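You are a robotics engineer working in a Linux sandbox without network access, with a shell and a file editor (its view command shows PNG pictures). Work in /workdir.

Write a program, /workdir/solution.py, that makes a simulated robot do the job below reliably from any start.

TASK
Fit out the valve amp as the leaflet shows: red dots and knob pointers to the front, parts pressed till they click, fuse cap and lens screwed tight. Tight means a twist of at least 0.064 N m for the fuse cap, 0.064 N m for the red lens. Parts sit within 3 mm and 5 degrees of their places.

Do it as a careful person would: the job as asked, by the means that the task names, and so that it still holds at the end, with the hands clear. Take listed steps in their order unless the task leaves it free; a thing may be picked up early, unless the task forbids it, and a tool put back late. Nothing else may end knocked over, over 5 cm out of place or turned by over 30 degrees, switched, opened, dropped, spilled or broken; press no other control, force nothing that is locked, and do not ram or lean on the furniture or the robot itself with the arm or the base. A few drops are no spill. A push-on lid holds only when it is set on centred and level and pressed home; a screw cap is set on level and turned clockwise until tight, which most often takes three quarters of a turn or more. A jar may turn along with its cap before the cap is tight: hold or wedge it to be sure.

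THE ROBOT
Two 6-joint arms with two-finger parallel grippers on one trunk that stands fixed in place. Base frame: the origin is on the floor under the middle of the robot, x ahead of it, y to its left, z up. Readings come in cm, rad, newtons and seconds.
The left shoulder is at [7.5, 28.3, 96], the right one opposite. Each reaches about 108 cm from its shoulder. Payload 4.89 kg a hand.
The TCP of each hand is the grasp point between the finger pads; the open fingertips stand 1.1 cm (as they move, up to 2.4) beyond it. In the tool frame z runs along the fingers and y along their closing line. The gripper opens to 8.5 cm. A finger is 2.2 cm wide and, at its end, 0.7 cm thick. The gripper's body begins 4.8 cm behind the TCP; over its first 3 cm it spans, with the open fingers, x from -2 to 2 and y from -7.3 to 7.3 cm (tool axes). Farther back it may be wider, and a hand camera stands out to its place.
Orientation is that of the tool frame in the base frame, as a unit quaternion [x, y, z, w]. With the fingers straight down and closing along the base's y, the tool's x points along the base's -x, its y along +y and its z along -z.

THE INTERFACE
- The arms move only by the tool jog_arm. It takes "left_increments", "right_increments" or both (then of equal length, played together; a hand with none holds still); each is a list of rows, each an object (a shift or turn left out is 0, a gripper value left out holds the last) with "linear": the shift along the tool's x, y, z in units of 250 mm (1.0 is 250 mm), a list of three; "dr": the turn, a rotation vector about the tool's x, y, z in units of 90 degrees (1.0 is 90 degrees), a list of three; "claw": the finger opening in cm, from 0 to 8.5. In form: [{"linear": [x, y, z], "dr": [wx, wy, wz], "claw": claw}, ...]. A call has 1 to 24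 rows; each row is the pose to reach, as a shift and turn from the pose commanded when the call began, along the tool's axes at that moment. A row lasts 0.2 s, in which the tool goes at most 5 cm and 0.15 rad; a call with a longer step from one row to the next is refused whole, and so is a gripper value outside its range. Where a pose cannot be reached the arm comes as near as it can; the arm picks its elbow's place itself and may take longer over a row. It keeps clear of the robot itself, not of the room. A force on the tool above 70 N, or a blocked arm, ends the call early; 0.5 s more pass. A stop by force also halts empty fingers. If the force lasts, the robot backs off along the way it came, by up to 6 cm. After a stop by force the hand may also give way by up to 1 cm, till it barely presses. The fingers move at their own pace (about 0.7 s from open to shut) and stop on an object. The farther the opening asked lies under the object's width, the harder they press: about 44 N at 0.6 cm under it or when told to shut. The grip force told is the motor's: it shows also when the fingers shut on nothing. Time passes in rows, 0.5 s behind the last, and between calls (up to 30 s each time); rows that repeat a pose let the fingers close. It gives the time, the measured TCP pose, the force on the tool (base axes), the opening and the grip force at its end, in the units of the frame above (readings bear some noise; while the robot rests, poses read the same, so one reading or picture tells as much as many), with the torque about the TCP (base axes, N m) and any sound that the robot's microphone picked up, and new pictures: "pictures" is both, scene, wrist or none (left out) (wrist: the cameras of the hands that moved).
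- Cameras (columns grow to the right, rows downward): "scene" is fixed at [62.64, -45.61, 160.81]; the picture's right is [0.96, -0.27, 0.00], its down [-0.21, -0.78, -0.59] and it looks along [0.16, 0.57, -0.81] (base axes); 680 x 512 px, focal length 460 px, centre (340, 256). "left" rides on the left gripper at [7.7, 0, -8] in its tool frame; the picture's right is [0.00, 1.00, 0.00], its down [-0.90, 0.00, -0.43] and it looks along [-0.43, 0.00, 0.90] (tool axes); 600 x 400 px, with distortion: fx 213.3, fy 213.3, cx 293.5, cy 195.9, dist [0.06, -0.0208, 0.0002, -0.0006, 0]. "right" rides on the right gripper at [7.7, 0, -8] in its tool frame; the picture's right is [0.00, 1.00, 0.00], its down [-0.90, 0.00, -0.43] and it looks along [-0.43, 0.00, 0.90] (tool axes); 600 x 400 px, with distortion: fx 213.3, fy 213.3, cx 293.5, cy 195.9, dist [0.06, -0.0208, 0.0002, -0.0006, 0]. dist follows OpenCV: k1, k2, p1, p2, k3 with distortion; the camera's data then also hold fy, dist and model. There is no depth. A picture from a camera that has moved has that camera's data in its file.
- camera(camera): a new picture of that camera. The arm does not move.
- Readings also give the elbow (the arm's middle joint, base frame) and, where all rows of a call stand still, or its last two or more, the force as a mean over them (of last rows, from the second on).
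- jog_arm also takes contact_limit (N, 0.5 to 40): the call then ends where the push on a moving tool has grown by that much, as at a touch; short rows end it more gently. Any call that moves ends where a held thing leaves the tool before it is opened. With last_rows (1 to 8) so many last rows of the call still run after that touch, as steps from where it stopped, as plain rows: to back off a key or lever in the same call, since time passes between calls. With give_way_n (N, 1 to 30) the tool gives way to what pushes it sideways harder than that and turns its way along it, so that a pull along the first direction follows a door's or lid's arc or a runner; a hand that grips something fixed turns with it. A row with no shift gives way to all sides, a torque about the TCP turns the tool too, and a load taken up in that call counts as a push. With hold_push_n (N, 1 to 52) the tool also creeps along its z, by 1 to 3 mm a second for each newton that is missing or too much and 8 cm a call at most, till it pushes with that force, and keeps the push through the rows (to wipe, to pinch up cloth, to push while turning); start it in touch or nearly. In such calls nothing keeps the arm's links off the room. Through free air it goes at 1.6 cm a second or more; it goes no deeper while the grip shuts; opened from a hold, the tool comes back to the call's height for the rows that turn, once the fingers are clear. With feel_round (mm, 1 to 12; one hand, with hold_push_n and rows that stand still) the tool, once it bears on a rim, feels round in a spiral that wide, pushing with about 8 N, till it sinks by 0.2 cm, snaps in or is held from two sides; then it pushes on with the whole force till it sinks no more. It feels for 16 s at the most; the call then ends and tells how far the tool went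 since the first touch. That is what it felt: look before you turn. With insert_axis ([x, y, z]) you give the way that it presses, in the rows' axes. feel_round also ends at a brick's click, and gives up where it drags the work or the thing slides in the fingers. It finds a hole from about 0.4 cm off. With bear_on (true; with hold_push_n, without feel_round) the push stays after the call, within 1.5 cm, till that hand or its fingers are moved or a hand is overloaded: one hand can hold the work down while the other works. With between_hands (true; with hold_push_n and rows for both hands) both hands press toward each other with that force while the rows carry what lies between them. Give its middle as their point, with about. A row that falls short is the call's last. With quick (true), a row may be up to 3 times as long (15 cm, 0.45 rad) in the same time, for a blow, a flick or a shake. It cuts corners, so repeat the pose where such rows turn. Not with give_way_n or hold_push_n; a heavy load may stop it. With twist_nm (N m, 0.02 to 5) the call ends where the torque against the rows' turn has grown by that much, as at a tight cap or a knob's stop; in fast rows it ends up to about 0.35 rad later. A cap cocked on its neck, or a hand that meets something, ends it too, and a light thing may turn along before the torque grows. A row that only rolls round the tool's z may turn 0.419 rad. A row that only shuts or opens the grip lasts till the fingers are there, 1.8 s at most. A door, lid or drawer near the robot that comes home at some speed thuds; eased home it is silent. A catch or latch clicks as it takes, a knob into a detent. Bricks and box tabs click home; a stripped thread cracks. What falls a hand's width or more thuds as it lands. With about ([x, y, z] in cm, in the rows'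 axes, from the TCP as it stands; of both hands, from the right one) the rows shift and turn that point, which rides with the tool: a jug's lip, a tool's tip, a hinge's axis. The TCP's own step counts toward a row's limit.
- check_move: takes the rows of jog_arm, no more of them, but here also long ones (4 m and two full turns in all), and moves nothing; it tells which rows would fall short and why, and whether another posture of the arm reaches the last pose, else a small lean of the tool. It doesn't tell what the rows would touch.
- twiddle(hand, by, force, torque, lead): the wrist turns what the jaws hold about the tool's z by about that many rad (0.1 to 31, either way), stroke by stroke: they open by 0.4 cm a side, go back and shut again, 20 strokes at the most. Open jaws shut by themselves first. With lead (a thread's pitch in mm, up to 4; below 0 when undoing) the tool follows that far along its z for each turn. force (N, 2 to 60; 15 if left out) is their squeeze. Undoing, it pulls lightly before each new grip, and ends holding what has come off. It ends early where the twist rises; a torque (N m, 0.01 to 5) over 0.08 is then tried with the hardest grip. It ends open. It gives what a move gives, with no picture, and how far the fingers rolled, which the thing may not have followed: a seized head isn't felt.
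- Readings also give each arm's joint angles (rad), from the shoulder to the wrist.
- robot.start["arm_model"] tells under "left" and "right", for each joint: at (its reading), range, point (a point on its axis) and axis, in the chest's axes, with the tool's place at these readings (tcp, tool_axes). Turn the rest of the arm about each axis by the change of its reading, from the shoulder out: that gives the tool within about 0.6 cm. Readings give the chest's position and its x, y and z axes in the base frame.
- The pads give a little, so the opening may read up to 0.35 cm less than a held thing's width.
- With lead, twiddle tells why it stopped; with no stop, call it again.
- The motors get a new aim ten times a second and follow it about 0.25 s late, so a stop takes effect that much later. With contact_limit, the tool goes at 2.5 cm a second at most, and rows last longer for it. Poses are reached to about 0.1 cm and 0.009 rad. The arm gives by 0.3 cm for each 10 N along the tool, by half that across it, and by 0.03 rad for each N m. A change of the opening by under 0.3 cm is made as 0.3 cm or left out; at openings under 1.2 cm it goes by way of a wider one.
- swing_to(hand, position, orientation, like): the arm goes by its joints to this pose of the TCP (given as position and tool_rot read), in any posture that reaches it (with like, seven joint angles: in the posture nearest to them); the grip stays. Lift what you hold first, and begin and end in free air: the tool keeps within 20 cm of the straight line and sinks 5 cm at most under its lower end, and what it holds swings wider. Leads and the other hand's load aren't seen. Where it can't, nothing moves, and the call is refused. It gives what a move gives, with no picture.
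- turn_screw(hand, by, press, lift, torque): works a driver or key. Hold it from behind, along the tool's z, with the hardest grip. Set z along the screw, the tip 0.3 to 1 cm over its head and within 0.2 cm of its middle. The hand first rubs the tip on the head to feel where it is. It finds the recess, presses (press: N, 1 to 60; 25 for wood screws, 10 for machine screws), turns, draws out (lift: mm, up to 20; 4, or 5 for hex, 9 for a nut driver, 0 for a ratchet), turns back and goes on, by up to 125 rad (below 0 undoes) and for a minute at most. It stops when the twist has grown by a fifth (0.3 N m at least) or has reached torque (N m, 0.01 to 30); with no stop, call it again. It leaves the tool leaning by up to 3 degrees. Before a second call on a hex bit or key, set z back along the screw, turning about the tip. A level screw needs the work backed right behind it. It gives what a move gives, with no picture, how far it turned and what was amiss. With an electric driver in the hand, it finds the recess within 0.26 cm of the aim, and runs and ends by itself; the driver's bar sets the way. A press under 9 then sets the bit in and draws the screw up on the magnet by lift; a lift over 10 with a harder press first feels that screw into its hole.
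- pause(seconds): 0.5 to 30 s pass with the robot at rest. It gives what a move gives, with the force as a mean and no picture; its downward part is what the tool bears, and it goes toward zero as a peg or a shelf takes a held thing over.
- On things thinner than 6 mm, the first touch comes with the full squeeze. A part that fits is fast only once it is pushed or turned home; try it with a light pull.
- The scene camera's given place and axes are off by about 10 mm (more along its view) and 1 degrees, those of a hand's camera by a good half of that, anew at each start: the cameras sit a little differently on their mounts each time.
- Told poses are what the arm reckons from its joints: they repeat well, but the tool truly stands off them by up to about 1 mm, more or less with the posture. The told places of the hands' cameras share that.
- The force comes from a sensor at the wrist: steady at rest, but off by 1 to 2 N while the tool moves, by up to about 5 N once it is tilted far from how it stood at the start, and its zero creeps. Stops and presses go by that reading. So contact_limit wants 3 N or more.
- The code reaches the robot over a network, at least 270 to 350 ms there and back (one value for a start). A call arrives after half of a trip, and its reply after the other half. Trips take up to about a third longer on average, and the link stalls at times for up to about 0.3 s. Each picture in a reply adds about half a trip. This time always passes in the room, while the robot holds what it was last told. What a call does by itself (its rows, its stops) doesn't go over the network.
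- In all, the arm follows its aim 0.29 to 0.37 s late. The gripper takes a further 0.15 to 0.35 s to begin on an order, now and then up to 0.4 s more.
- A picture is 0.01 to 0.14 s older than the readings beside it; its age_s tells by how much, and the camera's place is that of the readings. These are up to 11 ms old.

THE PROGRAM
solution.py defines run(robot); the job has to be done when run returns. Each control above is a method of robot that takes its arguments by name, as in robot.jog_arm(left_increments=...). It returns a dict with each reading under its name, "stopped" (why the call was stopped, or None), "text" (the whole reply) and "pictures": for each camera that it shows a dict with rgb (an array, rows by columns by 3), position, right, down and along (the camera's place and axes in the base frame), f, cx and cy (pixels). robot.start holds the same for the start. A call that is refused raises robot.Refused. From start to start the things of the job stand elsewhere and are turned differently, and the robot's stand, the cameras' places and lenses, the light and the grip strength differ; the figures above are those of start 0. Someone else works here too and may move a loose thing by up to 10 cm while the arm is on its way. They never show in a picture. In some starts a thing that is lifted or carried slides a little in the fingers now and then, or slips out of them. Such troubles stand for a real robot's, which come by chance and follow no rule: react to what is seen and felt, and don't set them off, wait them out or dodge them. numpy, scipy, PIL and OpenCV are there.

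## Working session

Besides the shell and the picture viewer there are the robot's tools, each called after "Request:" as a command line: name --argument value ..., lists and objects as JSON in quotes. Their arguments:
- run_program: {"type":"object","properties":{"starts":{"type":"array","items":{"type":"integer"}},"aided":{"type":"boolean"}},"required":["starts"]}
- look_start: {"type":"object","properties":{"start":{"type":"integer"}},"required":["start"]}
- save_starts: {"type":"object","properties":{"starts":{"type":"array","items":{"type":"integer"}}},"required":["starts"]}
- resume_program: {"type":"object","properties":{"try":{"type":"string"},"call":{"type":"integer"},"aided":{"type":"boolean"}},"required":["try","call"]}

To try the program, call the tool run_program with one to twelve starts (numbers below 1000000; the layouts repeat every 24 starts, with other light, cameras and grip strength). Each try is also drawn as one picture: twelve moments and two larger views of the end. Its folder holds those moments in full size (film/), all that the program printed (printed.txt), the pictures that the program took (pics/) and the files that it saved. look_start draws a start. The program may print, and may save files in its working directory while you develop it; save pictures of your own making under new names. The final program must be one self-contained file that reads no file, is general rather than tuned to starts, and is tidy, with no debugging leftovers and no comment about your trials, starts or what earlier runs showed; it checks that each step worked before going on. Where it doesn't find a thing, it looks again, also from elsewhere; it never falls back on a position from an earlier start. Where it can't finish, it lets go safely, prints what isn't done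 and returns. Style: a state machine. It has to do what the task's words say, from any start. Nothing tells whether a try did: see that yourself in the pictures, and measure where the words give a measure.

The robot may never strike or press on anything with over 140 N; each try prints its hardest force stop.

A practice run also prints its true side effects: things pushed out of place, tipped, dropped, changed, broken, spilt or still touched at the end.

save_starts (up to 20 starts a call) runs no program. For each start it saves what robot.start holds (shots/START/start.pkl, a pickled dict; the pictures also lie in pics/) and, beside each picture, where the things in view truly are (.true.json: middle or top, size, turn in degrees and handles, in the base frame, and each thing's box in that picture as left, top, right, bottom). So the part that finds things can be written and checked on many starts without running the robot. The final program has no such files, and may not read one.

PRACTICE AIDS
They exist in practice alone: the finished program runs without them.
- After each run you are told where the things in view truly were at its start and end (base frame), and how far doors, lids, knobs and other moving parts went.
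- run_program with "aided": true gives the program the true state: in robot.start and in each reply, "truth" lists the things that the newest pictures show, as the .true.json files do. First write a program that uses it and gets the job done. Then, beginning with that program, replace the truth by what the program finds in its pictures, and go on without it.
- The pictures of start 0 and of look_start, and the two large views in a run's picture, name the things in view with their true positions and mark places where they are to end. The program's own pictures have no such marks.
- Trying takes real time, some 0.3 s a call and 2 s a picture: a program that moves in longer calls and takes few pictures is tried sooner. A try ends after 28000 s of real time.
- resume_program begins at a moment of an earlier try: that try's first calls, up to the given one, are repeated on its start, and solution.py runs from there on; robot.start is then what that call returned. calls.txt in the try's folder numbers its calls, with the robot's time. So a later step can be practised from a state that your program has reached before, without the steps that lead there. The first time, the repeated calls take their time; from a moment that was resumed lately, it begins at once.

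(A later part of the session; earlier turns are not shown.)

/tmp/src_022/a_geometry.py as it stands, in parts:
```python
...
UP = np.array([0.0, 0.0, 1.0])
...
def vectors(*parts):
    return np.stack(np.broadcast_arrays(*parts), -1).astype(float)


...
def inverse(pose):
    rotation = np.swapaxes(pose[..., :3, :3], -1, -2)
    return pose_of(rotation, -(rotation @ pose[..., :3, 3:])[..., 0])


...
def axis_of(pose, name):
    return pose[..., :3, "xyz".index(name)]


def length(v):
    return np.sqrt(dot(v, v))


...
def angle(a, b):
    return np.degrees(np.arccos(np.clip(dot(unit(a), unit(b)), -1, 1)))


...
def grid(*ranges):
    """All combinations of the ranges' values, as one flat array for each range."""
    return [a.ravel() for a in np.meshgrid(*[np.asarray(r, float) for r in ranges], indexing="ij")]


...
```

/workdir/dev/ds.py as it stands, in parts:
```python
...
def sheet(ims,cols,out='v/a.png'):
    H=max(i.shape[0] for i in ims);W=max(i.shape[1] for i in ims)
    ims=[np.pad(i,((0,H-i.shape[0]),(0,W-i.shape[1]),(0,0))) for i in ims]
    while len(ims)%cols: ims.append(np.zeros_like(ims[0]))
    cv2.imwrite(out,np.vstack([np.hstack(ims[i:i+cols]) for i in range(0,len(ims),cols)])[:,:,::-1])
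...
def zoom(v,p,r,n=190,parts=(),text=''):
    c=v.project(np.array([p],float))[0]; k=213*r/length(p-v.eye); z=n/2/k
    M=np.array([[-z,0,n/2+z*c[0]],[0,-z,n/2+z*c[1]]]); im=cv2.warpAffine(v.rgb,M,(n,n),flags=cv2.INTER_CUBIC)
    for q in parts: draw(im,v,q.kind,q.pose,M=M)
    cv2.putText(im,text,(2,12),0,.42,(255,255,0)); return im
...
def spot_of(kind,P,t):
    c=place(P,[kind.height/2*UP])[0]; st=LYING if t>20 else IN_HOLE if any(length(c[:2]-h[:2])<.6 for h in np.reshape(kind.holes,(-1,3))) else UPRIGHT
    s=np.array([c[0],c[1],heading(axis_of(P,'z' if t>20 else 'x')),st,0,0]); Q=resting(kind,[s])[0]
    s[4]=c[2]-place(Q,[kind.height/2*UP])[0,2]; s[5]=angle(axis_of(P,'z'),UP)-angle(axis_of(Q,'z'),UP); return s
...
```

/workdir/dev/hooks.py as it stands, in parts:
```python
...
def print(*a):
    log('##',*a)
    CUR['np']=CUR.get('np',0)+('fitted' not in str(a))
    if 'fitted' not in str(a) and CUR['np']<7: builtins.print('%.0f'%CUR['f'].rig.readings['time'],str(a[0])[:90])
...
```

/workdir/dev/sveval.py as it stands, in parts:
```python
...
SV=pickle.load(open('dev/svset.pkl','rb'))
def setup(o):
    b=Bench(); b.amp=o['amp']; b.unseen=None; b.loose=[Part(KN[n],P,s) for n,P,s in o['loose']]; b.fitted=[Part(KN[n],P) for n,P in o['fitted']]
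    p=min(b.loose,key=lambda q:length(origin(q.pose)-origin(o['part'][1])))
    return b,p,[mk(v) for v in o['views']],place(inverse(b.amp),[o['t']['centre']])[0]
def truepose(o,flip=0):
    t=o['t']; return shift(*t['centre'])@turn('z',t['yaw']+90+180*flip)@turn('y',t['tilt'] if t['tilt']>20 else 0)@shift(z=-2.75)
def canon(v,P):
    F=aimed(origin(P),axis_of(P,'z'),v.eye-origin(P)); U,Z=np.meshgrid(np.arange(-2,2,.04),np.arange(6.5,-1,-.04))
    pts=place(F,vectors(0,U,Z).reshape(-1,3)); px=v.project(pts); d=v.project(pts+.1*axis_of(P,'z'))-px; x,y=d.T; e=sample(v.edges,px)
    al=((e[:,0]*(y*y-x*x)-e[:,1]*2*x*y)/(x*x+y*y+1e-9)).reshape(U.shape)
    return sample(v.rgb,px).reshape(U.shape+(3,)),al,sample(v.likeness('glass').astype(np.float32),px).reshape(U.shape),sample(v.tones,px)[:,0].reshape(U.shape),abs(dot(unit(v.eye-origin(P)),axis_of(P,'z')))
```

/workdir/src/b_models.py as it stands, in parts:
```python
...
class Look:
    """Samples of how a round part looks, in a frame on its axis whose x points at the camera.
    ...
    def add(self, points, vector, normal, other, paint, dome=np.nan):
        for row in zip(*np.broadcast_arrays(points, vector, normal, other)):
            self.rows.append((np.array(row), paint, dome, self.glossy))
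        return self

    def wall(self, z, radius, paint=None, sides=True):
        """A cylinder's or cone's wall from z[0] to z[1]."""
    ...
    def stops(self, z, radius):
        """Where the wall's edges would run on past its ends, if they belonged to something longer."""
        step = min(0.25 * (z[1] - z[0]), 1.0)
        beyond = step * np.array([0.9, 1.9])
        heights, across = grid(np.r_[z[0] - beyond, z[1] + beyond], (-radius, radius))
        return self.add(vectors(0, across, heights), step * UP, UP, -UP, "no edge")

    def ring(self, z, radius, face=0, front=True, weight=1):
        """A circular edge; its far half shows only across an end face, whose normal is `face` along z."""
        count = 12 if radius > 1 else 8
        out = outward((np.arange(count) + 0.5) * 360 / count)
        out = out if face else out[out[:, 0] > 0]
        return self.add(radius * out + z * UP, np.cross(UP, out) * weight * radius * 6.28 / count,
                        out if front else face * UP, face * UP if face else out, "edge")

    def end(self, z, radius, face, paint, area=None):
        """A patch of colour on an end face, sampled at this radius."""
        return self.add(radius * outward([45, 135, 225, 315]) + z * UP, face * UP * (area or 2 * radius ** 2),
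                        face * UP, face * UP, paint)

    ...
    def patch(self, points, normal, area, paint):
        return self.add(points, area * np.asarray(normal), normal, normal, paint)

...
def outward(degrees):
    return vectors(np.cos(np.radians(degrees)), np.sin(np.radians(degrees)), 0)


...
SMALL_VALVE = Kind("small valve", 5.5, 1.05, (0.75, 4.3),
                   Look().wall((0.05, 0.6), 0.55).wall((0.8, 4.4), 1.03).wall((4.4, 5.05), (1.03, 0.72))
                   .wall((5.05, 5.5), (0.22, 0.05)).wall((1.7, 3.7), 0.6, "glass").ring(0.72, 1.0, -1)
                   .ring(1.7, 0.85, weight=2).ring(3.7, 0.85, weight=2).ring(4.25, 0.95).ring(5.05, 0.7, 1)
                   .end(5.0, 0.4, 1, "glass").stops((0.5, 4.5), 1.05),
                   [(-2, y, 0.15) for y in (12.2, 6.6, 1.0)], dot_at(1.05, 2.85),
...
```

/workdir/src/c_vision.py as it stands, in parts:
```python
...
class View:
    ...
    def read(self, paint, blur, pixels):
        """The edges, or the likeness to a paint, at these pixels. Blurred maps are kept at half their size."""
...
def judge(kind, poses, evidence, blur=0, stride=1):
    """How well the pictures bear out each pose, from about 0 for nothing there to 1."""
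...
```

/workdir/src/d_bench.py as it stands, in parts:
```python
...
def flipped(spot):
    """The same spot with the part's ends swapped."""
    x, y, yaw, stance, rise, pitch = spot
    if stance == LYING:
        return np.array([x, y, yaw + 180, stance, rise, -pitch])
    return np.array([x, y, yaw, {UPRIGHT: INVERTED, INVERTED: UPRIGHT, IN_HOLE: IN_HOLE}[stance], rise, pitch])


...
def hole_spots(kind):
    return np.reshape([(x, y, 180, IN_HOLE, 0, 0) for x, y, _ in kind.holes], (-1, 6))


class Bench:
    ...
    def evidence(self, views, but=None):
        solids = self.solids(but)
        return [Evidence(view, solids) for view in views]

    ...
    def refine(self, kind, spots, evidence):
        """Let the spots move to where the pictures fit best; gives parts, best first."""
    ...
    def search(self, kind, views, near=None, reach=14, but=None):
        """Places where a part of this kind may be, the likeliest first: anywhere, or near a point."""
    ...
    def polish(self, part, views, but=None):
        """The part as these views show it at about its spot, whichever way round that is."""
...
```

```bash
cd /workdir && sed -n 290,560p src/g_*.py; cat dev/hooks.py; cat dev/ds.py
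```

```text
        if short < 0.35:
            if not reply["stopped"]:
                rig.settle(hand, tool)
            rig.grip(hand, max(plan.width - 0.8, 0))
            if abs(rig.readings[hand + "_finger_gap"] - plan.width) < 0.3 + 0.04 * plan.width:
                return self.lift
            rig.grip(hand, opening)
        rig.slide(hand, tool @ shift(z=-BACK_OFF))
        raise Setback(f"missed the {part.kind.name}" if short < 0.35 else f"touched something at the {part.kind.name}")

    def lift(self):
        rig, hand, part = self.rig, self.hand, self.part
        rise = self.bench.rise(part, part)
        self.bench.loose.remove(part)
        rig.held[hand] = replace(part, pose=inverse(self.plan.grasp))
        self.as_gripped = rig.held[hand].pose, rig.view(hand)
        rig.slide(hand, shift(z=rise) @ rig.tool(hand), 0.8)
        self.check_hold()
        return self.carry

    def check_hold(self):
        if self.rig.readings[self.hand + "_finger_gap"] < self.plan.width - 0.3 - 0.04 * self.plan.width:
            raise Setback(f"the {self.held.kind.name} has slipped out")

    def above_target(self):
        """The tool's pose that holds the part over its target."""
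        target = self.plan.target
        return shift(z=self.bench.rise(target)) @ target.pose @ inverse(self.rig.held[self.hand].pose)

    def carry(self):
        self.rig.travel(self.hand, self.above_target())
        self.check_hold()
        return self.line_up

    def line_up(self):
        """See how the part sits in the fingers and where the amp is, and correct for both."""
        rig, hand, target = self.rig, self.hand, self.plan.target
        view = rig.still_view(hand)
        self.follow_slip(view)
        if target.spot is None and target.kind.mark:
            self.follow_mark(view)
        dots, pixels = match_dots(view, self.bench.amp, self.bench.solids() + [self.held.solid], 1.2)
        if len(dots) >= 3:
            amp = adjust(self.bench.amp, [(view, dots, pixels)])
            if length(place(amp, dots) - place(self.bench.amp, dots)).mean() > 0.15:
                target.pose, self.bench.amp = amp @ inverse(self.bench.amp) @ target.pose, amp
        tool = target.pose @ inverse(rig.held[hand].pose)
        strain = self.planner.strain(hand, self.plan.width + 0.5, tool[None], self.bench.rise(target),
                                     self.bench.obstacles(), -0.1)
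        if np.isinf(strain[0]):
            raise Setback(f"the {target.kind.name} does not sit right in the fingers")
        rig.slide(hand, self.above_target())
        rig.settle(hand, self.above_target())
        return self.enter

    def follow_slip(self, view):
        held = self.rig.held[self.hand]
        pose = None if held.kind in FEATURELESS else find_slip(held.kind, *self.as_gripped, view)
        if pose is not None:
            print(f"the {held.kind.name} has slid in the fingers")
            held.pose = pose

    def follow_mark(self, view):
        """Measure where the held part's mark points."""
        held = self.held
        degrees, clarity = find_mark(held.kind, shift(*centre_line(view, held)) @ held.pose, [Evidence(view, [])])
        if clarity < CLEAR_MARK or abs(degrees) > 20:
            raise Setback(f"the mark on the {held.kind.name} does not show at its place")
        in_hand = self.rig.held[self.hand]
        since_gripped = degrees + heading(axis_of(inverse(self.as_gripped[0]) @ in_hand.pose, "x"))
        in_hand.pose = in_hand.pose @ turn("z", degrees - np.clip(0.6 * since_gripped, -held.kind.haze, held.kind.haze))

    def height_over_target(self):
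        return self.held.pose[2, 3] - self.plan.target.pose[2, 3]

    def felt_at(self, height):
        """The part is felt to be this high over its target: it has slid in the fingers by the difference."""
        pose = shift(z=height - self.height_over_target()) @ self.held.pose
        self.rig.held[self.hand].pose = inverse(self.rig.tool(self.hand)) @ pose

    def enter(self):
        """Lower the part onto its target, feeling for the way in where it catches."""
        rig, hand, target = self.rig, self.hand, self.plan.target
        kind, to_seat = target.kind, target.spot is None
        flat = not to_seat and target.stance != IN_HOLE
        near_enough = kind.lead_in if to_seat else 1.0 if flat else 0.55
        rig.clicked, free = False, rig.force(hand)
        if not rig.lower(hand, self.height_over_target() + 1.8)["stopped"]:
            raise Setback(f"the {kind.name} meets nothing at its place")
        self.check_hold()
        if to_seat and self.height_over_target() > 0.3:
            rig.press(hand, 11, self.height_over_target())
        if self.height_over_target() < -0.25:
            self.felt_at(0)
        elif self.height_over_target() > near_enough and not rig.clicked and not flat:
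            if kind is not SHIELD and self.height_over_target() < 2.2 and rig.is_hemmed_in(hand):
                self.felt_at(near_enough / 2)
            elif rig.feel_round(hand, 2 if to_seat and kind is CAPACITOR else 4):
                rig.lower(hand, self.height_over_target() + 0.5)
            rig.give_way(hand, free)
        if self.height_over_target() > near_enough and not rig.clicked:
            raise Setback(f"the {kind.name} catches on something")
        if self.height_over_target() < -1:
            raise Setback(f"the {kind.name} goes past its place")
        if not to_seat:
            return self.set_down
        return self.start_thread if kind in SCREWED else self.release if kind is FUSE else self.press_home

    def square_up(self):
        """Turn the part, where it stands in its seat, till its mark is straight to the front."""
        rig, hand = self.rig, self.hand
        for _ in range(3 if self.held.kind.mark and not rig.clicked else 0):
            self.follow_mark(rig.still_view(hand))
            askew = wrap(heading(axis_of(self.plan.target.pose, "x")) - heading(axis_of(self.held.pose, "x")))
            if abs(askew) < 1:
                break
            axis = shift(*origin(self.held.pose))
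            rig.slide(hand, axis @ turn("z", askew) @ inverse(axis) @ rig.tool(hand))

    def set_down(self):
        self.part = replace(self.plan.target, merit=PLAIN, misses=0)
        self.let_go()
        self.bench.loose.append(self.part)
        return self.choose

    def let_go(self):
        rig, hand = self.rig, self.hand
        rig.grip(hand, self.planner.opening(self.plan.width, rig.tool(hand)))
        rig.held[hand] = None
        rig.slide(hand, rig.tool(hand) @ shift(z=-BACK_OFF), 0.8)

    def press_home(self):
        """Press the part till it clicks."""
        self.square_up()
        height = self.height_over_target()
        self.rig.press(self.hand, 55, height + 0.4)
        if self.rig.clicked:
            return self.release
        self.felt_at(height)
        with suppress(Setback):
            self.square_up()
        return self.press_on_top

    def press_on_top(self):
        """The fingers slide on the part before it clicks: press on its top with their tips."""
        rig, hand, seat = self.rig, self.hand, self.seat
        held, holding = rig.held[hand], rig.tool(hand)
        opening = self.planner.opening(self.plan.width, holding)
        self.let_go()
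        tips = pose_of(holding[:3, :3], origin(seat.pose) + (seat.kind.height + 2) * UP) @ shift(z=0.2 - fingertip(0))
        back = rig.tool(hand)
        rig.slide(hand, shift(z=max(tips[2, 3] - back[2, 3], 0) + 1) @ back)
        rig.slide(hand, tips)
        rig.grip(hand, 0)
        if rig.lower(hand, 3)["stopped"]:
            rig.press(hand, 58, 1)
        rig.slide(hand, tips)
        if rig.clicked:
            return self.count_fitted
        rig.grip(hand, opening)
        rig.slide(hand, back)
        rig.slide(hand, holding, 0.5, contact_limit=7)
        rig.grip(hand, max(self.plan.width - 0.8, 0))
        rig.held[hand] = replace(held, pose=inverse(rig.tool(hand)) @ seat.pose)
        raise Setback(f"the {seat.kind.name} does not click home")

    def start_thread(self):
        """Find out how far the hand can roll about the part, among its neighbours."""
        centre = self.rig.tool(self.hand)
        self.strokes = Strokes(centre, *self.planner.free_rolls(self.hand, centre, self.plan.width + 0.9))
        if self.strokes.last - self.strokes.first < 15:
            raise Setback(f"no room to turn the {self.held.kind.name}")
        return self.screw

    def screw(self):
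        """Turn the part clockwise by a stroke, and take a new grip."""
        rig, hand, strokes = self.rig, self.hand, self.strokes
        start = strokes.roll(rig.tool(hand))
        stopped = rig.slide(hand, strokes.at(strokes.last), twist_nm=0.06)["stopped"]
        strokes.follow(start, rig.tool(hand), rig.force(hand))
        self.regrip(strokes.first)
        if strokes.turned > 6 * 360:
            raise Setback(f"the {self.held.kind.name} does not get tight")
        return self.tighten if stopped else self.screw

    def regrip(self, roll):
        rig, hand = self.rig, self.hand
        rig.grip(hand, self.plan.width + 0.9)
        rig.slide(hand, self.strokes.at(roll))
        rig.grip(hand, self.plan.width - 0.8)
        self.check_hold()

    def tighten(self):
        """Turn on, little by little, till the part bears the twist that makes it tight."""
        rig, hand, strokes = self.rig, self.hand, self.strokes
        rig.grip(hand, self.plan.width + 0.9)
        zero, twists = np.mean([rig.twist(hand) for _ in range(4)]), [0, 0]
        rig.grip(hand, self.plan.width - 0.8)
        while len(twists) < 12 and np.mean(twists[-3:]) < 2 * TIGHT:
            rig.jog(hand, rig.tool(hand) @ turn("z", [0.5, 1, 1.5]))
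            twists.append(rig.twist(hand) - zero)
        if np.mean(twists[-4:]) < 1.2 * TIGHT:
            strokes.turned += 15
            return self.screw
        return self.release if strokes.turned > 240 else self.unscrew

    def unscrew(self):
        """The part got tight too early, so it sits cocked: turn it back off its thread."""
        strokes = self.strokes
        for _ in range(int((strokes.turned + 120) / (strokes.last - strokes.first)) + 1):
            self.regrip(strokes.last)
            self.rig.slide(self.hand, strokes.at(strokes.first))
        raise Setback(f"the {self.held.kind.name} sat cocked on its thread")

    def release(self):
        self.let_go()
        return self.count_fitted

    def count_fitted(self):
        kind, seat = self.jobs.pop(0)
        print(f"{kind.name} fitted")
        self.bench.fitted.append(Part(kind, inverse(self.bench.amp) @ self.bench.seat(kind, seat).pose))
        self.setbacks = self.moves = self.planner.boldness = 0
        return self.choose

    # ------------------------------------------------------------ states: setbacks and the end

    def recover(self):
        """After a setback: put aside what is held, or look for what was dropped, and start the part anew."""
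        rig, hand = self.rig, self.hand
        if self.bench.amp is None or any(self.bench.amp is wrong for wrong in self.wrong_amps):
            return self.find_amp
        if not (hand and rig.held[hand]):
            return self.survey if self.bench.unseen else self.choose
        held = self.held
        rig.slide(hand, shift(z=self.bench.rise(held)) @ rig.tool(hand), 0.8)
        try:
            self.check_hold()
        except Setback:
            rig.held[hand] = None
            return self.lose(held)
        self.follow_slip(rig.still_view(hand))
        rather = UPRIGHT if self.plan.target.spot is None else LYING
        plan = self.planner.put_aside(hand, rig.held[hand], self.plan.width, rather=rather)
        if np.isinf(plan.cost):
            raise Setback(f"no place to put down the {held.kind.name}")
        self.plan = plan
        return self.carry

    def give_up(self):
        print("not done:", ", ".join(kind.name for kind, _ in self.jobs))
        self.jobs = []
        if self.hand and self.rig.held[self.hand]:
            with suppress(Setback):
                self.rig.lower(self.hand, self.held.middle[2] - PLATE_HEIGHT - TABLE)
                self.let_go()
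        return self.finish

    def finish(self):
        for hand in sorted(SIDE, key=lambda hand: hand != self.hand) if self.bench.amp is not None else ():
            with suppress(Setback):
                self.rig.park(hand)


def run(robot):
    Fitter(robot).run()


# ======== dev hooks
import resource,pickle,time,traceback,builtins
LOG=open('log.txt','w'); CUR={}; SHOTS=[]; np.set_printoptions(precision=2,suppress=True,linewidth=200)
def log(*a): builtins.print('%4.0f'%CUR['f'].rig.readings['time'] if CUR else '',*a,file=LOG,flush=True)
def print(*a):
    log('##',*a)
    CUR['np']=CUR.get('np',0)+('fitted' not in str(a))
    if 'fitted' not in str(a) and CUR['np']<7: builtins.print('%.0f'%CUR['f'].rig.readings['time'],str(a[0])[:90])
NAMES={'power valve':'black power valve','rectifier':'brown rectifier valve','capacitor':'can capacitor','small valve':'small valve','shield':'valve shield','knob':'cream knob','fuse':'mains fuse','fuse cap':'fuse cap','lens':'red lens','cage':'valve guard'}
def terr(p):
    T=[t for t in CUR.get('truth') or [] if t['name']==NAMES[p.kind.name]]
    if not T: return ''
    t=min(T,key=lambda t:length(p.middle-t['centre'])); s='ERR%s tilt%s'%(p.middle-t['centre'],t['tilt'])
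    return s+(' yaw%.1f'%wrap(heading(axis_of(p.pose,'x'))-t['yaw']+90) if p.kind.mark and t['tilt']<20 else '')
def desc(p): return '%s %s m%.2f %s'%(p.kind.name,p.spot.round(1) if p.spot is not None else 'seat',p.merit,terr(p))
def patch(cls,name,after):
    f=getattr(cls,name)
    def g(self,*a,**k):
        r=f(self,*a,**k); after(self,r,*a,**k); return r
    g.__name__=name; setattr(cls,name,g)
def _call(rig,r,control,**k):
    if r.get('truth'): CUR['truth']=r['truth']
    h=k.get('camera') or ('left' if 'left_increments' in k else 'right')
    if control=='camera':
        pic=dict(r['pictures'][h]); pic['rgb']=cv2.imencode('.jpg',pic['rgb'],[1,93])[1]; f=CUR['f']
        SHOTS.append(dict(name=h,picture=pic,truth=r.get('truth'),tools={x:rig.tool(x) for x in SIDE},gaps={x:rig.gap(x) for x in SIDE},time=rig.readings['time'],state=CUR.get('state'),amp=f.bench.amp,
            held=rig.held.get(h) and (rig.held[h].kind.name,rig.held[h].pose),part=f.part and (f.part.kind.name,f.part.pose,f.part.spot),
            loose=[(p.kind.name,p.pose,p.spot) for p in f.bench.loose],fitted=[(p.kind.name,p.pose) for p in f.bench.fitted]))
    elif r['stopped'] or r.get('heard') not in (None,'snap') or 'hold_push_n' in k:
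        f=CUR['f']; o={x:y for x,y in k.items() if 'incr' not in x and x!='insert_axis'}
        log('   call',*o.values(),'F',rig.force(h),'M%.3f'%r[h+'_moment'][2],'gap',r[h+'_finger_gap'],'over%.2f'%f.height_over_target() if rig.held[h] else '',r.get('heard') or '',str(r['stopped']).split(': ')[-1][:28],*[l[-22:] for l in r['text'].split('\n') if 'first touch' in l])
patch(Rig,'call',_call)
patch(Fitter,'examine',lambda f,r,h,p:log('  exam',h[0],len(r),desc(p)))
patch(Fitter,'read_mark',lambda f,r,h,p,v:log('  mark',len(v),terr(p)))
_fm=find_mark
def find_mark(*a):
    r=_fm(*a); CUR['mark']=r; return r
patch(Fitter,'follow_mark',lambda f,r,v:log('  held mark',np.array(CUR.get('mark',0)),terr(f.held)))
patch(Fitter,'follow_slip',lambda f,r,v:(f.plan.target.spot is None and f.held.kind.mark) or log('  held',terr(f.held)))
patch(Fitter,'felt_at',lambda f,r,h:log('  FELT',h,terr(f.held)))
patch(Rig,'twist',lambda g,r,h:CUR.setdefault('tw',[]).append('%.3f'%r))
patch(Fitter,'tighten',lambda f,r:log('  tighten',*CUR.pop('tw'),r.__name__,'turned%.0f'%f.strokes.turned,terr(f.held)))
patch(Fitter,'start_thread',lambda f,r:log('  rolls',f.strokes.first,f.strokes.last))
patch(Strokes,'follow',lambda s,r,a,T,F:log('   stroke %.0f'%s.turned,F,(origin(T)-origin(s.centre)).round(2)))
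patch(Fitter,'take_stock',lambda f,r:log('  stock',*['%s%.0f'%(p.kind.name[:3],100*p.merit) for p in f.bench.loose],*[desc(p) for p in f.bench.loose if p.stance not in (IN_HOLE,UPRIGHT)][:0]))
patch(Fitter,'survey',lambda f,r:log('  amp',origin(f.bench.amp),heading(axis_of(f.bench.amp,'x')).round(2),f.planner.hands,bool(f.bench.leaflet)))
def _plan(f,r):
    if r==f.pick: P=f.plan; log('  plan %.1f'%P.cost,P.hand,'tilt%.0f lean%.0f'%(angle(axis_of(P.grasp,'z'),-UP),angle(axis_of(f.part.pose@P.grasp,'z'),-UP)),'tip%.1f'%place(P.grasp,[(0,0,fingertip(P.width))])[0,2],'w',P.width,'->',P.target.spot)
patch(Fitter,'inspect',_plan)
patch(Rig,'nudge',lambda g,r,h,w:CUR.setdefault('n',[]).append('%.0f@%.2f'%(g.force(h)[2] if abs(w[2])>.09 else length(g.force(h)[:2]),CUR['f'].height_over_target() if g.held[h] else g.tool(h)[2,3])))
patch(Rig,'press',lambda g,r,h,*a:log('   press',*CUR.pop('n',[]),'click' if g.clicked else ''))
patch(Rig,'is_hemmed_in',lambda g,r,h,*a:log('   hemmed',*CUR.pop('n',[]),r))
for n in 'find_amp survey look_around take_stock choose inspect pick lift carry line_up enter set_down press_home press_on_top screw release recover'.split():
    def mk(n,f):
        def g(self): CUR['state']=n; return f(self)
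        g.__name__=n; return g
    setattr(Fitter,n,mk(n,getattr(Fitter,n)))
def run(robot):
    f=CUR['f']=Fitter(robot); globals().get('setup',lambda f:0)(f)
    try: f.run()
    except Exception: builtins.print(traceback.format_exc()[-700:]); log(traceback.format_exc())
    builtins.print('END notes',CUR.get('np',0),'fitted',len(f.bench.fitted),'t',f.rig.readings['time'],'cpu%.0f'%time.process_time(),'MB',resource.getrusage(0).ru_maxrss//1024)
    pickle.dump(dict(data=SHOTS,amp=f.bench.amp,errors={h:c.error for h,c in f.rig.cameras.items()},greys={h:c.grey for h,c in f.rig.cameras.items()},leaflet=f.bench.leaflet and (f.bench.leaflet.pose,f.bench.leaflet.half)),open('shots.pkl','wb'))
import glob,pickle,sys,time,re
for f in sorted(glob.glob('/workdir/src/[a-g]*.py')): exec(compile(open(f).read(),f,'exec'))
def load(path):
    D=pickle.load(open(path,'rb')); cams={h:Camera(e) for h,e in D['errors'].items()}; V=[]
    for d in D['data']:
        v=View(d['picture'],cams[d['name']],[s.moved(d['tools'][h]) for h in SIDE for s in gripper_solids(d['gaps'][h])]); v.d=d; V.append(v)
    return D['amp'],V
def sheet(ims,cols,out='v/a.png'):
    H=max(i.shape[0] for i in ims);W=max(i.shape[1] for i in ims)
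    ims=[np.pad(i,((0,H-i.shape[0]),(0,W-i.shape[1]),(0,0))) for i in ims]
    while len(ims)%cols: ims.append(np.zeros_like(ims[0]))
    cv2.imwrite(out,np.vstack([np.hstack(ims[i:i+cols]) for i in range(0,len(ims),cols)])[:,:,::-1])
SETS=[f'/workdir/runs/012_start{s}/survey.pkl' for s in (25,7,8,10,12,13,14,40,41,18,20,22)]
def oldview(n,R='runs/005_start0/'):
    d=pickle.load(open(R+n+'.pkl','rb')); c=pickle.load(open('dev/cal0.pkl','rb'))[0]['L' if d['hand']=='left' else 'R']
    v=View(d,Camera(c)); v.d=d; return v
def rect(v,T,w,z0,z1,res=.025,r=0):
    a=axis_of(T,'z'); F=aimed(origin(T),a,v.eye-origin(T))
    U,Z=np.meshgrid(np.arange(-w,w,res),np.arange(z1,z0,-res))
    X=np.sqrt(np.maximum(r*r-U*U,0))
    return sample(v.rgb,v.project(place(F,vectors(X,U,Z).reshape(-1,3)).reshape(U.shape+(3,))),cv2.INTER_CUBIC)
def ticks(im,w,z0,z1,res=.025):
    im=np.ascontiguousarray((255*(im/255.)**.7).astype(np.uint8))
    for z in np.arange(np.ceil(z0),z1,.5):
        r=int(round((z1-z)/res)); im[r:r+1,:6]=(255,255,0); im[r:r+1,::10]=(255,255,0)
        if z%1==0: cv2.putText(im,str(int(z)),(7,r+4),0,.35,(255,255,0))
    for a in np.arange(-2,2.1,.5):
        c=int(round((a+w)/res)); 
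        if 0<=c<im.shape[1]: im[::10,c]=(0,255,255)
    return im
KINDS={'black power valve':POWER_VALVE,'brown rectifier valve':RECTIFIER,'can capacitor':CAPACITOR,'small valve':SMALL_VALVE,'valve shield':SHIELD,'cream knob':KNOB,'mains fuse':FUSE,'fuse cap':FUSE_CAP,'red lens':LENS}
def statics(amp): return [s.moved(amp) for s in AMP_SOLIDS+TRAY_SOLIDS]
def loadg(f):
    amp,V=load(f)
    for h in SIDE:
        W=[v for v in V[:19] if v.d['name']==h]; W[0].camera.grey=tray_grey(W,amp,statics(amp))
    return amp,V
def truths(V):
    T={}
    for v in V:
        for t in v.d['truth'] or []: T.setdefault((t['name'],tuple(t['centre'])),t)
    return list(T.values())
def draw(im,v,kind,pose,col=(0,255,0),M=None):
    p,s,f,pa=kind.samples(pose[None],v.eye); e=(pa=='edge')&f[0]
    a=v.project(p[0,e]-.3*s[0,e]); b=v.project(p[0,e]+.3*s[0,e])
    if M is not None: a=a@M[:,:2].T+M[:,2]; b=b@M[:,:2].T+M[:,2]
    for x,y in zip(a,b): cv2.line(im,tuple((x*8).astype(int)),tuple((y*8).astype(int)),col,1,cv2.LINE_AA,3)
def zoom(v,p,r,n=190,parts=(),text=''):
    c=v.project(np.array([p],float))[0]; k=213*r/length(p-v.eye); z=n/2/k
    M=np.array([[-z,0,n/2+z*c[0]],[0,-z,n/2+z*c[1]]]); im=cv2.warpAffine(v.rgb,M,(n,n),flags=cv2.INTER_CUBIC)
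    for q in parts: draw(im,v,q.kind,q.pose,M=M)
    cv2.putText(im,text,(2,12),0,.42,(255,255,0)); return im
KINDS['cage']=KINDS['valve guard']=CAGE
def scene(f):
    amp,V=loadg(f); l,o=pickle.load(open('/workdir/dev/gt.pkl','rb'))[f]; b=Bench(); b.amp=amp; b.leaflet=Solid(*l)
    b.loose=[Part(KINDS[n],P,spot_of(KINDS[n],inverse(amp)@P,t),m) for n,P,m,t,c in o if m>.25]
    for p,x in zip(b.loose,[x for x in o if x[2]>.25]): p.true=x[4]
    return b,V

def spot_of(kind,P,t):
    c=place(P,[kind.height/2*UP])[0]; st=LYING if t>20 else IN_HOLE if any(length(c[:2]-h[:2])<.6 for h in np.reshape(kind.holes,(-1,3))) else UPRIGHT
    s=np.array([c[0],c[1],heading(axis_of(P,'z' if t>20 else 'x')),st,0,0]); Q=resting(kind,[s])[0]
    s[4]=c[2]-place(Q,[kind.height/2*UP])[0,2]; s[5]=angle(axis_of(P,'z'),UP)-angle(axis_of(Q,'z'),UP); return s
KN={k.name:k for k in ORDER}; TN={v:k for k,v in KINDS.items()}
def loadrun(d):
    D=pickle.load(open(f'/workdir/runs/{d}/shots.pkl','rb')); cams={h:Camera(e,D['greys'][h]) for h,e in D['errors'].items()}; V=[]
    for x in D['data']:
        p=dict(x['picture']); p['rgb']=cv2.imdecode(p['rgb'],1)
        v=View(p,cams[x['name']],[s.moved(x['tools'][h]) for h in SIDE for s in gripper_solids(x['gaps'][h])],x['tools'].get(x['name'])); v.d=x; V.append(v)
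    S=[v for v in V if v.d['name']!='scene'][:16]
    for h in SIDE:
        W=[v for v in S if v.d['name']==h]
        if W: cams[h].grey=tray_grey(W,D['amp'],statics(D['amp']))
    return D,V
def heldof(v):
    n,P=v.d['held']; return Part(KN[n],v.d['tools'][v.d['name']]@P)
def tnear(v,p):
    T=[t for t in v.d['truth'] or [] if t['name']==TN[p.kind]]
    return min(T,key=lambda t:length(p.middle-t['centre'])) if T else None
```

```bash
cd /workdir && cat > /tmp/sv1.py <<'EOF'
exec(open('dev/sveval.py').read())
rows=[]
for i in (21,22,23,52,53,56,0,5):
    o=SV[i]; b,p,V,c=setup(o); P=truepose(o,flip=1 if 21<=i<=27 else 0)
    ims=[]
    for v in V[:4]:
        rgb,al,gl,tone,cs=canon(v,P); ims.append(rgb[::1,::1])
    while len(ims)<4: ims.append(np.zeros_like(ims[0]))
    rows+=ims
    print(i,p.spot,c,o['t']['tilt'],len(V))
sheet(rows,16)
EOF
python /tmp/sv1.py
```

```text
21 [-11.85  27.47  17.19   1.     0.11   1.06] [-11.72  27.54  -3.3 ] 91 3
22 [ -8.   28.5 180.    3.    0.    0. ] [-6.33 29.35 -3.3 ] 90 4
23 [ -7.56  28.73 180.     3.    -0.     0.  ] [-6.33 29.35 -3.3 ] 90 4
52 [ -6.47  17.07 227.92   1.    -0.07  -0.67] [-5.2  17.64 -4.2 ] 90 4
53 [ -6.41  17.07 227.65   1.    -0.03  -0.65] [-5.2  17.64 -4.2 ] 90 4
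56 [ -5.46  17.88 212.28   1.    -0.12  -0.07] [-5.3  17.74 -4.2 ] 90 4
0 [ -7.99  22.51 180.     3.     0.05   0.  ] [-7.98 22.48 -2.26] 0 2
5 [ -7.99  22.45 180.     3.     0.03   0.  ] [-8.01 22.51 -2.24] 0 2
```

View /workdir/v/a.png

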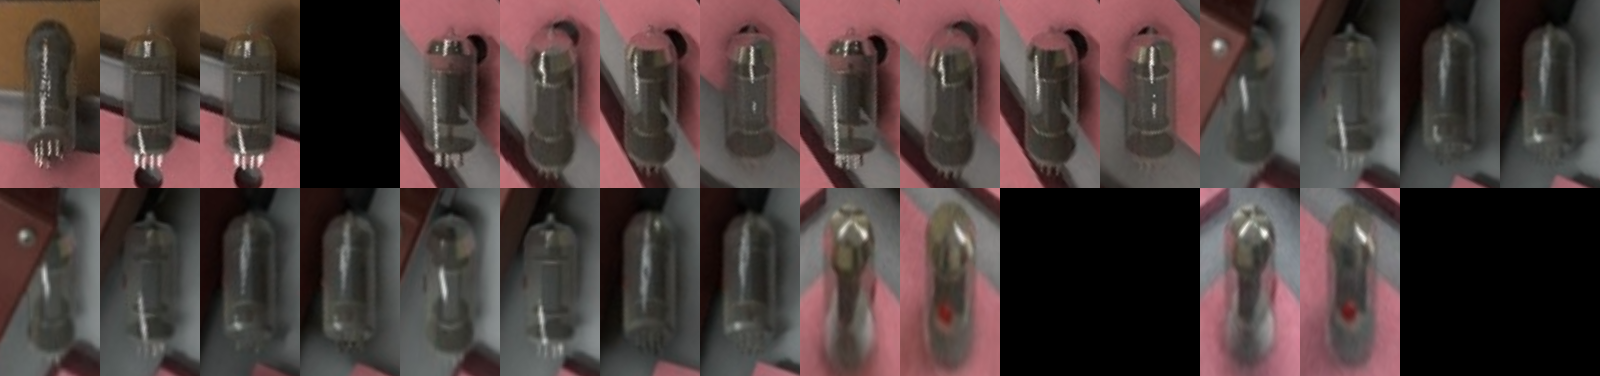

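```bash
cd /workdir && nproc && cat > /tmp/sv2.py <<'EOF'
exec(open('dev/sveval.py').read())
import multiprocessing as mp
def look(glass=(1.7,3.7),gr=0.6,rw=2,pins=1,base=1,inner=0,tip=1,stops=True,gloss=False):
    L=Look()
    for _ in range(pins): L.wall((0.05,0.6),0.55)
    if pins>1: L.wall((0.05,0.6),0.2)
    L.wall((0.8,4.4),1.03).wall((4.4,5.05),(1.03,0.72))
    for _ in range(tip): L.wall((5.05,5.5),(0.22,0.05))
    if glass==(1.7,3.7): L.wall(glass,gr,'glass')
    else:
        L.wall(glass,gr,'glass',sides=False); 
        if inner: L.wall((1.7,3.7),0.6)
    L.ring(0.72,1.0,-1,weight=base)
    if rw: L.ring(1.7,.85,weight=rw).ring(3.7,.85,weight=rw)
    L.ring(4.25,.95).ring(5.05,.7,1).end(5.0,.4,1,'glass')
    if stops: L.stops((.5,4.5),1.05)
    return L
VAR={'cur':{}, 'g':dict(glass=(.9,4.8),inner=1),'g,rw1':dict(glass=(.9,4.8),inner=1,rw=1),'g,rw1,p2':dict(glass=(.9,4.8),inner=1,rw=1,pins=2),
 'g,rw1,p2,noin':dict(glass=(.9,4.8),rw=1,pins=2),'g,rw.5,p2,t2':dict(glass=(.9,4.8),rw=.5,pins=2,tip=2),'g.8,rw1,p3,t2':dict(glass=(.9,4.8),gr=.8,rw=1,pins=3,tip=2),
 'g,rw1,p2,nostop':dict(glass=(.9,4.8),rw=1,pins=2,stops=False)}
def one(a):
    name,i=a; cv2.setNumThreads(1)
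    SMALL_VALVE.look=look(**VAR[name])
    o=SV[i]; b,p,V,c=setup(o); T=truepose(o,flip=1 if 21<=i<=27 else 0); ev=b.evidence(V,p)
    lying=o['t']['tilt']>20
    cands=b.search(SMALL_VALVE,V,p.middle,5,p)[:8]
    cands=[b.polish(q,V,p) for q in cands]+b.refine(SMALL_VALVE,hole_spots(SMALL_VALVE),ev)[:1]
    if lying:
        s=spot_of(SMALL_VALVE,inverse(b.amp)@T,90); cands+=b.refine(SMALL_VALVE,np.array([s,s]),ev)[:1]
    good=[q for q in cands if length(q.middle-o['t']['centre'])<.4 and angle(axis_of(q.pose,'z'),axis_of(T,'z'))<12]
    bad=[q for q in cands if q not in good and length(q.middle-o['t']['centre'])<4.5]
    g=max(good,key=lambda q:q.merit,default=None)
    return (g.merit if g else 0),max([q.merit for q in bad],default=0),(length(g.middle-o['t']['centre']) if g else 9)
I=[21,22,24,25,27,52,54,56,58,0,5,10,30,40]
with mp.Pool(mp.cpu_count()) as P:
    for n in VAR:
        R=P.map(one,[(n,i) for i in I],1)
        print('%-16s'%n,' '.join('%2.0f/%2.0f'%(100*r[0],100*r[1]) for r in R),'err',np.mean([r[2] for r in R if r[2]<9]).round(2),flush=True)
EOF
time OMP_NUM_THREADS=1 OPENBLAS_NUM_THREADS=1 timeout 560 python /tmp/sv2.py
```

```text
2
cur              29/34 34/37 34/36 46/31 36/36  0/28 21/25  0/29 37/30  0/22 29/31  0/28  0/33 35/35 err 0.16
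g                36/38 39/39 38/38 45/27 42/34 30/29 28/27  0/30 39/ 0  0/24 32/33  0/33 38/36 39/36 err 0.15
g,rw1            37/40 40/43 40/41 45/39 42/37 32/30 29/ 0  0/33 41/35  0/25 35/32  0/33 41/36 40/37 err 0.14
g,rw1,p2         35/39 38/41 37/40 46/ 9 42/35 32/31 29/29  0/33 38/34  0/23 34/30  0/32 41/34 40/36 err 0.14
g,rw1,p2,noin    34/40 38/41 38/38 47/29 42/36 30/28 27/27 32/29 38/32  0/23 35/29  0/31 40/34 39/34 err 0.14
g,rw.5,p2,t2     35/41 40/43 38/40 48/34 45/34 32/29 30/28 34/31 40/33  0/23 36/28  0/30 42/34 39/34 err 0.14
g.8,rw1,p3,t2    33/40 40/39 37/35 51/29 46/38 33/31 30/23 34/26 40/34  0/22 37/30  0/28 41/34 36/34 err 0.14
g,rw1,p2,nostop  35/40 39/41 38/39 47/37 46/36 31/32 30/24 33/30 40/34  0/23 35/29  0/31 40/35 39/34 err 0.14
real	1m14.987s
user	2m25.454s
sys	0m0.476s
```

```bash
cd /workdir && python - <<'EOF'
s=open('/tmp/sv2.py').read()
s=s.replace("hole_spots(SMALL_VALVE),ev)[:1]","hole_spots(SMALL_VALVE),ev)")
a=s.index("    good=["); b=s.index("I=[")
s=s[:a]+'''    def d(q): return length(q.middle-o['t']['centre'])
    def a(q): return angle(axis_of(q.pose,'z'),axis_of(T,'z'))
    good=[q for q in cands if d(q)<.5 and a(q)<12]
    flip=[q for q in cands if d(q)<1 and a(q)>160]
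    bad=[q for q in cands if q not in good and q not in flip and d(q)<4.5]
    g=max(good,key=lambda q:q.merit,default=None); w=max(bad,key=lambda q:q.merit,default=None)
    return (g.merit if g else 0),max([q.merit for q in flip],default=0),(d(g) if g else 9),(w.merit,d(w),a(w)) if w else (0,0,0)
I=[21,22,24,25,27,52,54,56,58,0,5,10,30,40]
with mp.Pool(mp.cpu_count()) as P:
    for n in VAR:
        R=P.map(one,[(n,i) for i in I],1)
        print('%-16s'%n,' '.join('%2.0f/%2.0f/%2.0f'%(100*r[0],100*r[1],100*r[3][0]) for r in R),'err',np.mean([r[2] for r in R if r[2]<9]).round(2))
        print('%-16s'%'',' '.join(' %3.1f@%3.0f'%r[3][1:] for r in R),flush=True)
'''
open('/tmp/sv2.py','w').write(s)
EOF
time OMP_NUM_THREADS=1 OPENBLAS_NUM_THREADS=1 timeout 560 python /tmp/sv2.py
```

```text
cur              29/34/27 34/37/32 34/36/36 46/ 0/31 36/ 0/36  0/27/28 21/ 0/25  0/ 0/29 37/ 0/30 25/ 0/22 29/31/24 31/28/26 34/33/33 35/ 0/35 err 0.16
                  1.9@121  1.7@134  1.1@178  0.3@ 20  0.9@ 88  1.5@ 12  1.2@177  0.7@  2  1.5@103  0.6@  0  1.2@ 85  1.1@ 88  0.6@  0  0.6@  0
g                36/38/29 39/39/10 38/38/ 6 45/ 0/27 42/ 0/34 30/29/ 0 28/27/ 0  0/26/30 39/ 0/ 0 25/24/ 0 32/33/19 35/33/21 38/36/19 39/35/36 err 0.15
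                  0.3@ 18  1.9@ 90  1.9@ 90  0.1@160  0.4@ 19  0.0@  0  0.0@  0  0.8@  3  0.0@  0  0.0@  0  1.3@ 87  1.4@ 87  1.1@ 86  0.6@  0
g,rw1            37/40/29 40/43/ 9 40/41/ 7 45/ 0/39 42/37/-13 32/ 0/ 0 29/ 0/ 0  0/30/33 41/35/21 26/25/ 0 35/32/20 38/33/21 41/36/20 40/37/36 err 0.14
                  0.3@ 18  1.9@ 90  1.8@ 90  0.3@ 12  1.7@ 90  0.0@  0  0.0@  0  0.8@  3  1.7@ 90  0.0@  0  1.4@ 88  1.6@ 87  1.1@ 85  0.6@  0
g,rw1,p2         35/39/22 38/41/ 7 37/40/ 7 46/ 0/ 9 42/ 0/35 32/31/30 29/29/ 0 28/ 0/33 38/34/20 26/23/ 0 34/30/20 38/32/20 41/34/34 40/ 0/36 err 0.16
                  1.1@ 86  1.9@ 90  1.8@ 90  1.4@ 90  0.4@ 20  0.6@ 18  0.0@  0  0.8@  2  1.7@ 90  0.0@  0  1.5@ 89  1.5@ 88  0.5@  0  0.5@  0
g,rw1,p2,noin    34/40/28 38/41/ 9 38/38/ 8 47/ 0/29 42/36/34 30/28/28 27/24/27 32/27/29 38/32/20 26/23/ 0 35/29/19 37/31/20 40/34/20 39/33/34 err 0.14
                  0.3@ 21  1.8@ 90  1.8@ 90  0.4@ 25  0.4@ 20  0.6@ 14  0.7@  8  0.6@  5  2.1@ 90  0.0@  0  1.5@ 89  1.5@ 90  1.7@ 91  0.6@  0
g,rw.5,p2,t2     35/41/28 40/43/ 9 38/40/ 7 48/ 0/34 45/ 0/34 32/29/28 30/25/28 34/27/31 40/33/21 27/23/ 0 36/28/19 38/30/20 42/34/20 39/34/33 err 0.14
                  0.3@ 21  1.8@ 90  1.9@ 90  0.3@ 17  0.4@ 19  0.7@ 12  0.6@  5  0.6@  5  2.1@ 90  0.0@  0  1.5@ 88  1.9@ 91  1.6@ 91  0.5@  0
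g.8,rw1,p3,t2    33/40/27 40/39/ 9 37/35/ 5 51/ 0/29 46/38/33 33/31/24 30/21/23 34/ 0/26 40/34/23 28/ 0/22 37/30/ 0 38/ 0/28 41/ 0/35 36/ 0/34 err 0.14
                  0.3@ 19  1.8@ 90  1.9@ 90  0.5@ 26  0.4@ 19  0.6@ 16  0.9@152  0.6@  5  1.7@ 90  0.7@  0  0.0@  0  0.6@  0  0.6@  0  0.6@  0
g,rw1,p2,nostop  35/40/22 39/41/10 38/39/ 8 47/ 0/29 46/ 0/-13 31/31/32 30/ 0/27 33/29/30 40/34/22 27/23/ 0 35/29/19 37/31/21 40/35/21 39/33/34 err 0.14
                  1.1@ 87  1.8@ 90  1.8@ 90  0.5@ 26  1.7@ 90  0.5@ 16  0.7@  8  0.6@  4  1.7@ 90  0.0@  0  1.5@ 89  1.6@ 90  1.7@ 91  0.5@  0
real	1m22.437s
user	2m39.033s
sys	0m0.553s
```

```bash
cd /workdir && cat > /tmp/sv3.py <<'EOF'
exec(open('/tmp/sv2.py').read().split('def one(')[0])
SMALL_VALVE.look=look(**VAR['g.8,rw1,p3,t2'])
ims=[]
for i in (21,22):
    o=SV[i]; b,p,V,c=setup(o); T=truepose(o,1); ev=b.evidence(V,p)
    s=spot_of(SMALL_VALVE,inverse(b.amp)@T,90)
    g=b.refine(SMALL_VALVE,np.array([s,s]),ev)[0]; f=b.refine(SMALL_VALVE,np.array([flipped(s)]*3),ev)[0]
    print(s,g.spot,g.merit,f.spot,f.merit, judge(SMALL_VALVE,T[None],ev))
    for v in V[:3]:
        ims+=[zoom(v,g.middle,4,260,[g]),zoom(v,g.middle,4,260,[f])]
sheet(ims,6)
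EOF
python /tmp/sv3.py
```

```text
[ -11.72   27.54 -162.97    1.      0.2    -7.72] [ -11.79   27.49 -165.38    1.      0.11   -7.04] 0.32083220139388785 [-11.81  27.49  17.07   1.     0.17   4.88] 0.37260196066460693 [0.29]
[  -6.33   29.35 -135.97    1.     -0.05    3.63] [  -6.38   29.3  -136.51    1.     -0.09    2.38] 0.3844829666189525 [-5.97 29.71 41.64  1.   -0.1  -2.03] 0.3972347052579247 [0.37]
```

View /workdir/v/a.png

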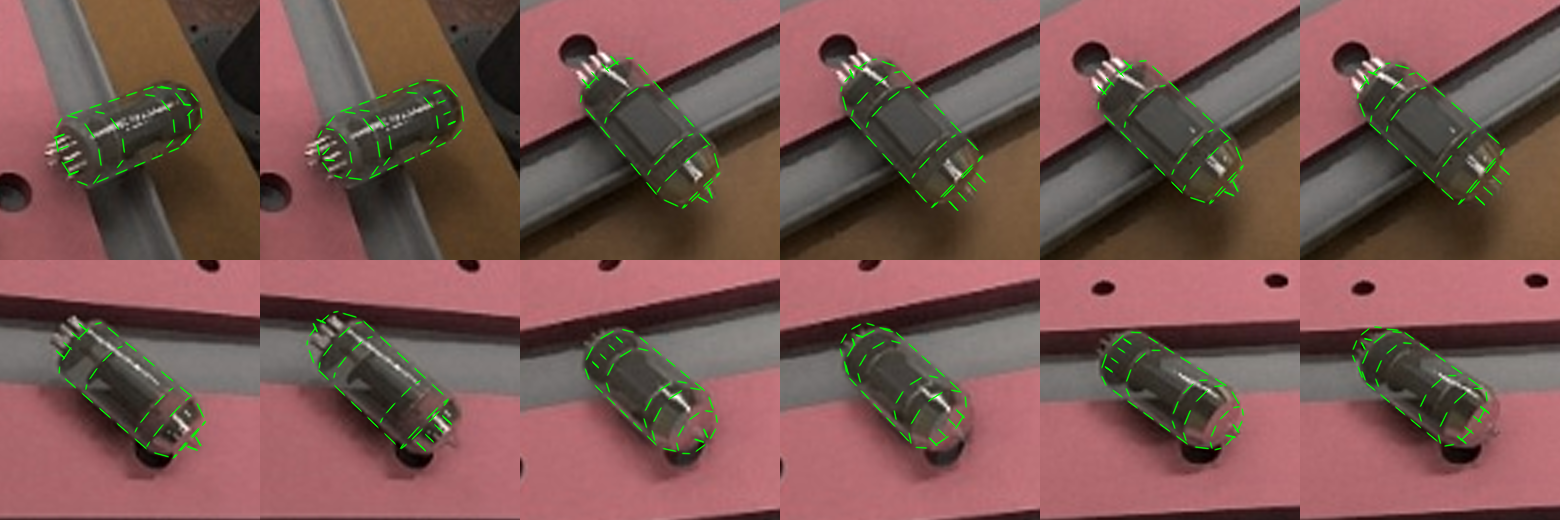

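```bash
cd /workdir && python - <<'EOF'
s=open('/tmp/sv2.py').read()
s=s.replace("stops=True,gloss=False):","stops=True,nop=0,shine=0,pz=(0.05,0.6),dark=0):")
s=s.replace("for _ in range(pins): L.wall((0.05,0.6),0.55)","for _ in range(pins): L.wall(pz,0.55)").replace("L.wall((0.05,0.6),0.2)","L.wall(pz,0.2)")
s=s.replace("    return L\n","""    if nop:
        h,y=grid((5.25,5.55),(-.6,-.35,.35,.6)); L.add(vectors(0,y,h),.3*nop*UP,UP,-UP,'no edge')
    if shine: L.patch(vectors(0.3,[-.4,0,.4],0.3),[1,0,0],shine,'metal')
    if dark: L.patch(vectors(0.3,[-.5,0,.5],0.3),[1,0,0],dark,'shine')
    return L
""")
a=s.index("VAR={"); b=s.index("def one(")
s=s[:a]+"""B=dict(glass=(.9,4.8),gr=.8,rw=1,pins=3,tip=2)
VAR={'base':B,'nop1':dict(B,nop=1),'nop2':dict(B,nop=2),'nop2,pz':dict(B,nop=2,pz=(0,.45)),'nop2,met':dict(B,nop=2,shine=.7),'nop2,shine':dict(B,nop=2,dark=.7),'nop3,p2':dict(B,nop=3,pins=2),'nop2,b2':dict(B,nop=2,base=2)}
"""+s[b:]
s=s.replace("    if lying:\n","    if lying:\n        s=spot_of(SMALL_VALVE,inverse(b.amp)@T,90); al=np.r_[outward(s[2])[:2],0,0,0,0]; cands+=b.refine(SMALL_VALVE,np.array([flipped(s)+k*al for k in (-.5,0,.5)]),ev)[:1]\n")
s=s.replace("I=[21,22,24,25,27,52,54,56,58,0,5,10,30,40]","I=[21,22,24,25,27,52,54,55,56,57,58,0,5,30]")
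open('/tmp/sv2.py','w').write(s)
EOF
time OMP_NUM_THREADS=1 OPENBLAS_NUM_THREADS=1 timeout 560 python /tmp/sv2.py | grep -v @
```

```text
base             33/40/27 40/40/ 9 37/36/ 4 51/41/32 46/42/31 33/32/25 30/26/28 31/27/25 34/26/25 40/36/23 40/35/23 28/ 0/22 36/30/ 0 41/ 0/35 err 0.13
nop1             34/39/27 40/39/ 8 37/36/ 7 51/40/29 46/41/34 32/29/27 30/25/26 30/28/25 33/26/27 40/36/22 40/35/22 28/ 0/22 36/29/29 40/ 0/34 err 0.12
nop2             33/38/22 40/39/ 8 37/36/ 7 51/40/30 45/39/31 32/30/28 30/26/26 30/27/25 32/26/25 39/34/22 39/32/22 28/ 0/22 36/ 0/30 40/ 0/35 err 0.14
nop2,pz          37/39/28 40/39/ 8 38/35/ 7 49/40/34 43/40/31 31/31/24 32/26/18 32/27/24 33/26/24 42/35/21 42/33/23 28/ 0/22 36/30/30 41/ 0/35 err 0.13
nop2,met         34/27/23 41/34/26 39/31/23 52/32/28 44/35/30 33/24/30 32/23/27 31/23/29 33/25/24 32/28/ 0 33/29/17 28/ 0/23 36/ 0/31 41/ 0/37 err 0.13
nop2,shine       30/25/-21 31/26/ 7 29/23/ 7 44/28/ 9 34/31/18 19/17/20 21/17/ 0 21/16/21 23/16/22 29/23/ 0 28/23/ 0 28/ 0/ 0 36/ 0/23 40/ 0/28 err 0.12
nop3,p2          31/37/27 40/40/ 8 38/36/ 7 49/40/28 45/36/30 30/29/21 31/24/19 29/26/25 32/25/24 40/35/22 41/31/22 28/ 0/22 36/ 0/30 41/ 0/34 err 0.15
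nop2,b2          31/39/24 42/38/26 39/36/ 8 47/42/31 45/41/32 31/28/28 30/26/23 30/27/24 32/27/27 41/36/21 41/34/23 30/ 0/24 38/30/18 43/ 0/35 err 0.12
real	1m34.558s
user	3m2.821s
sys	0m0.401s
```

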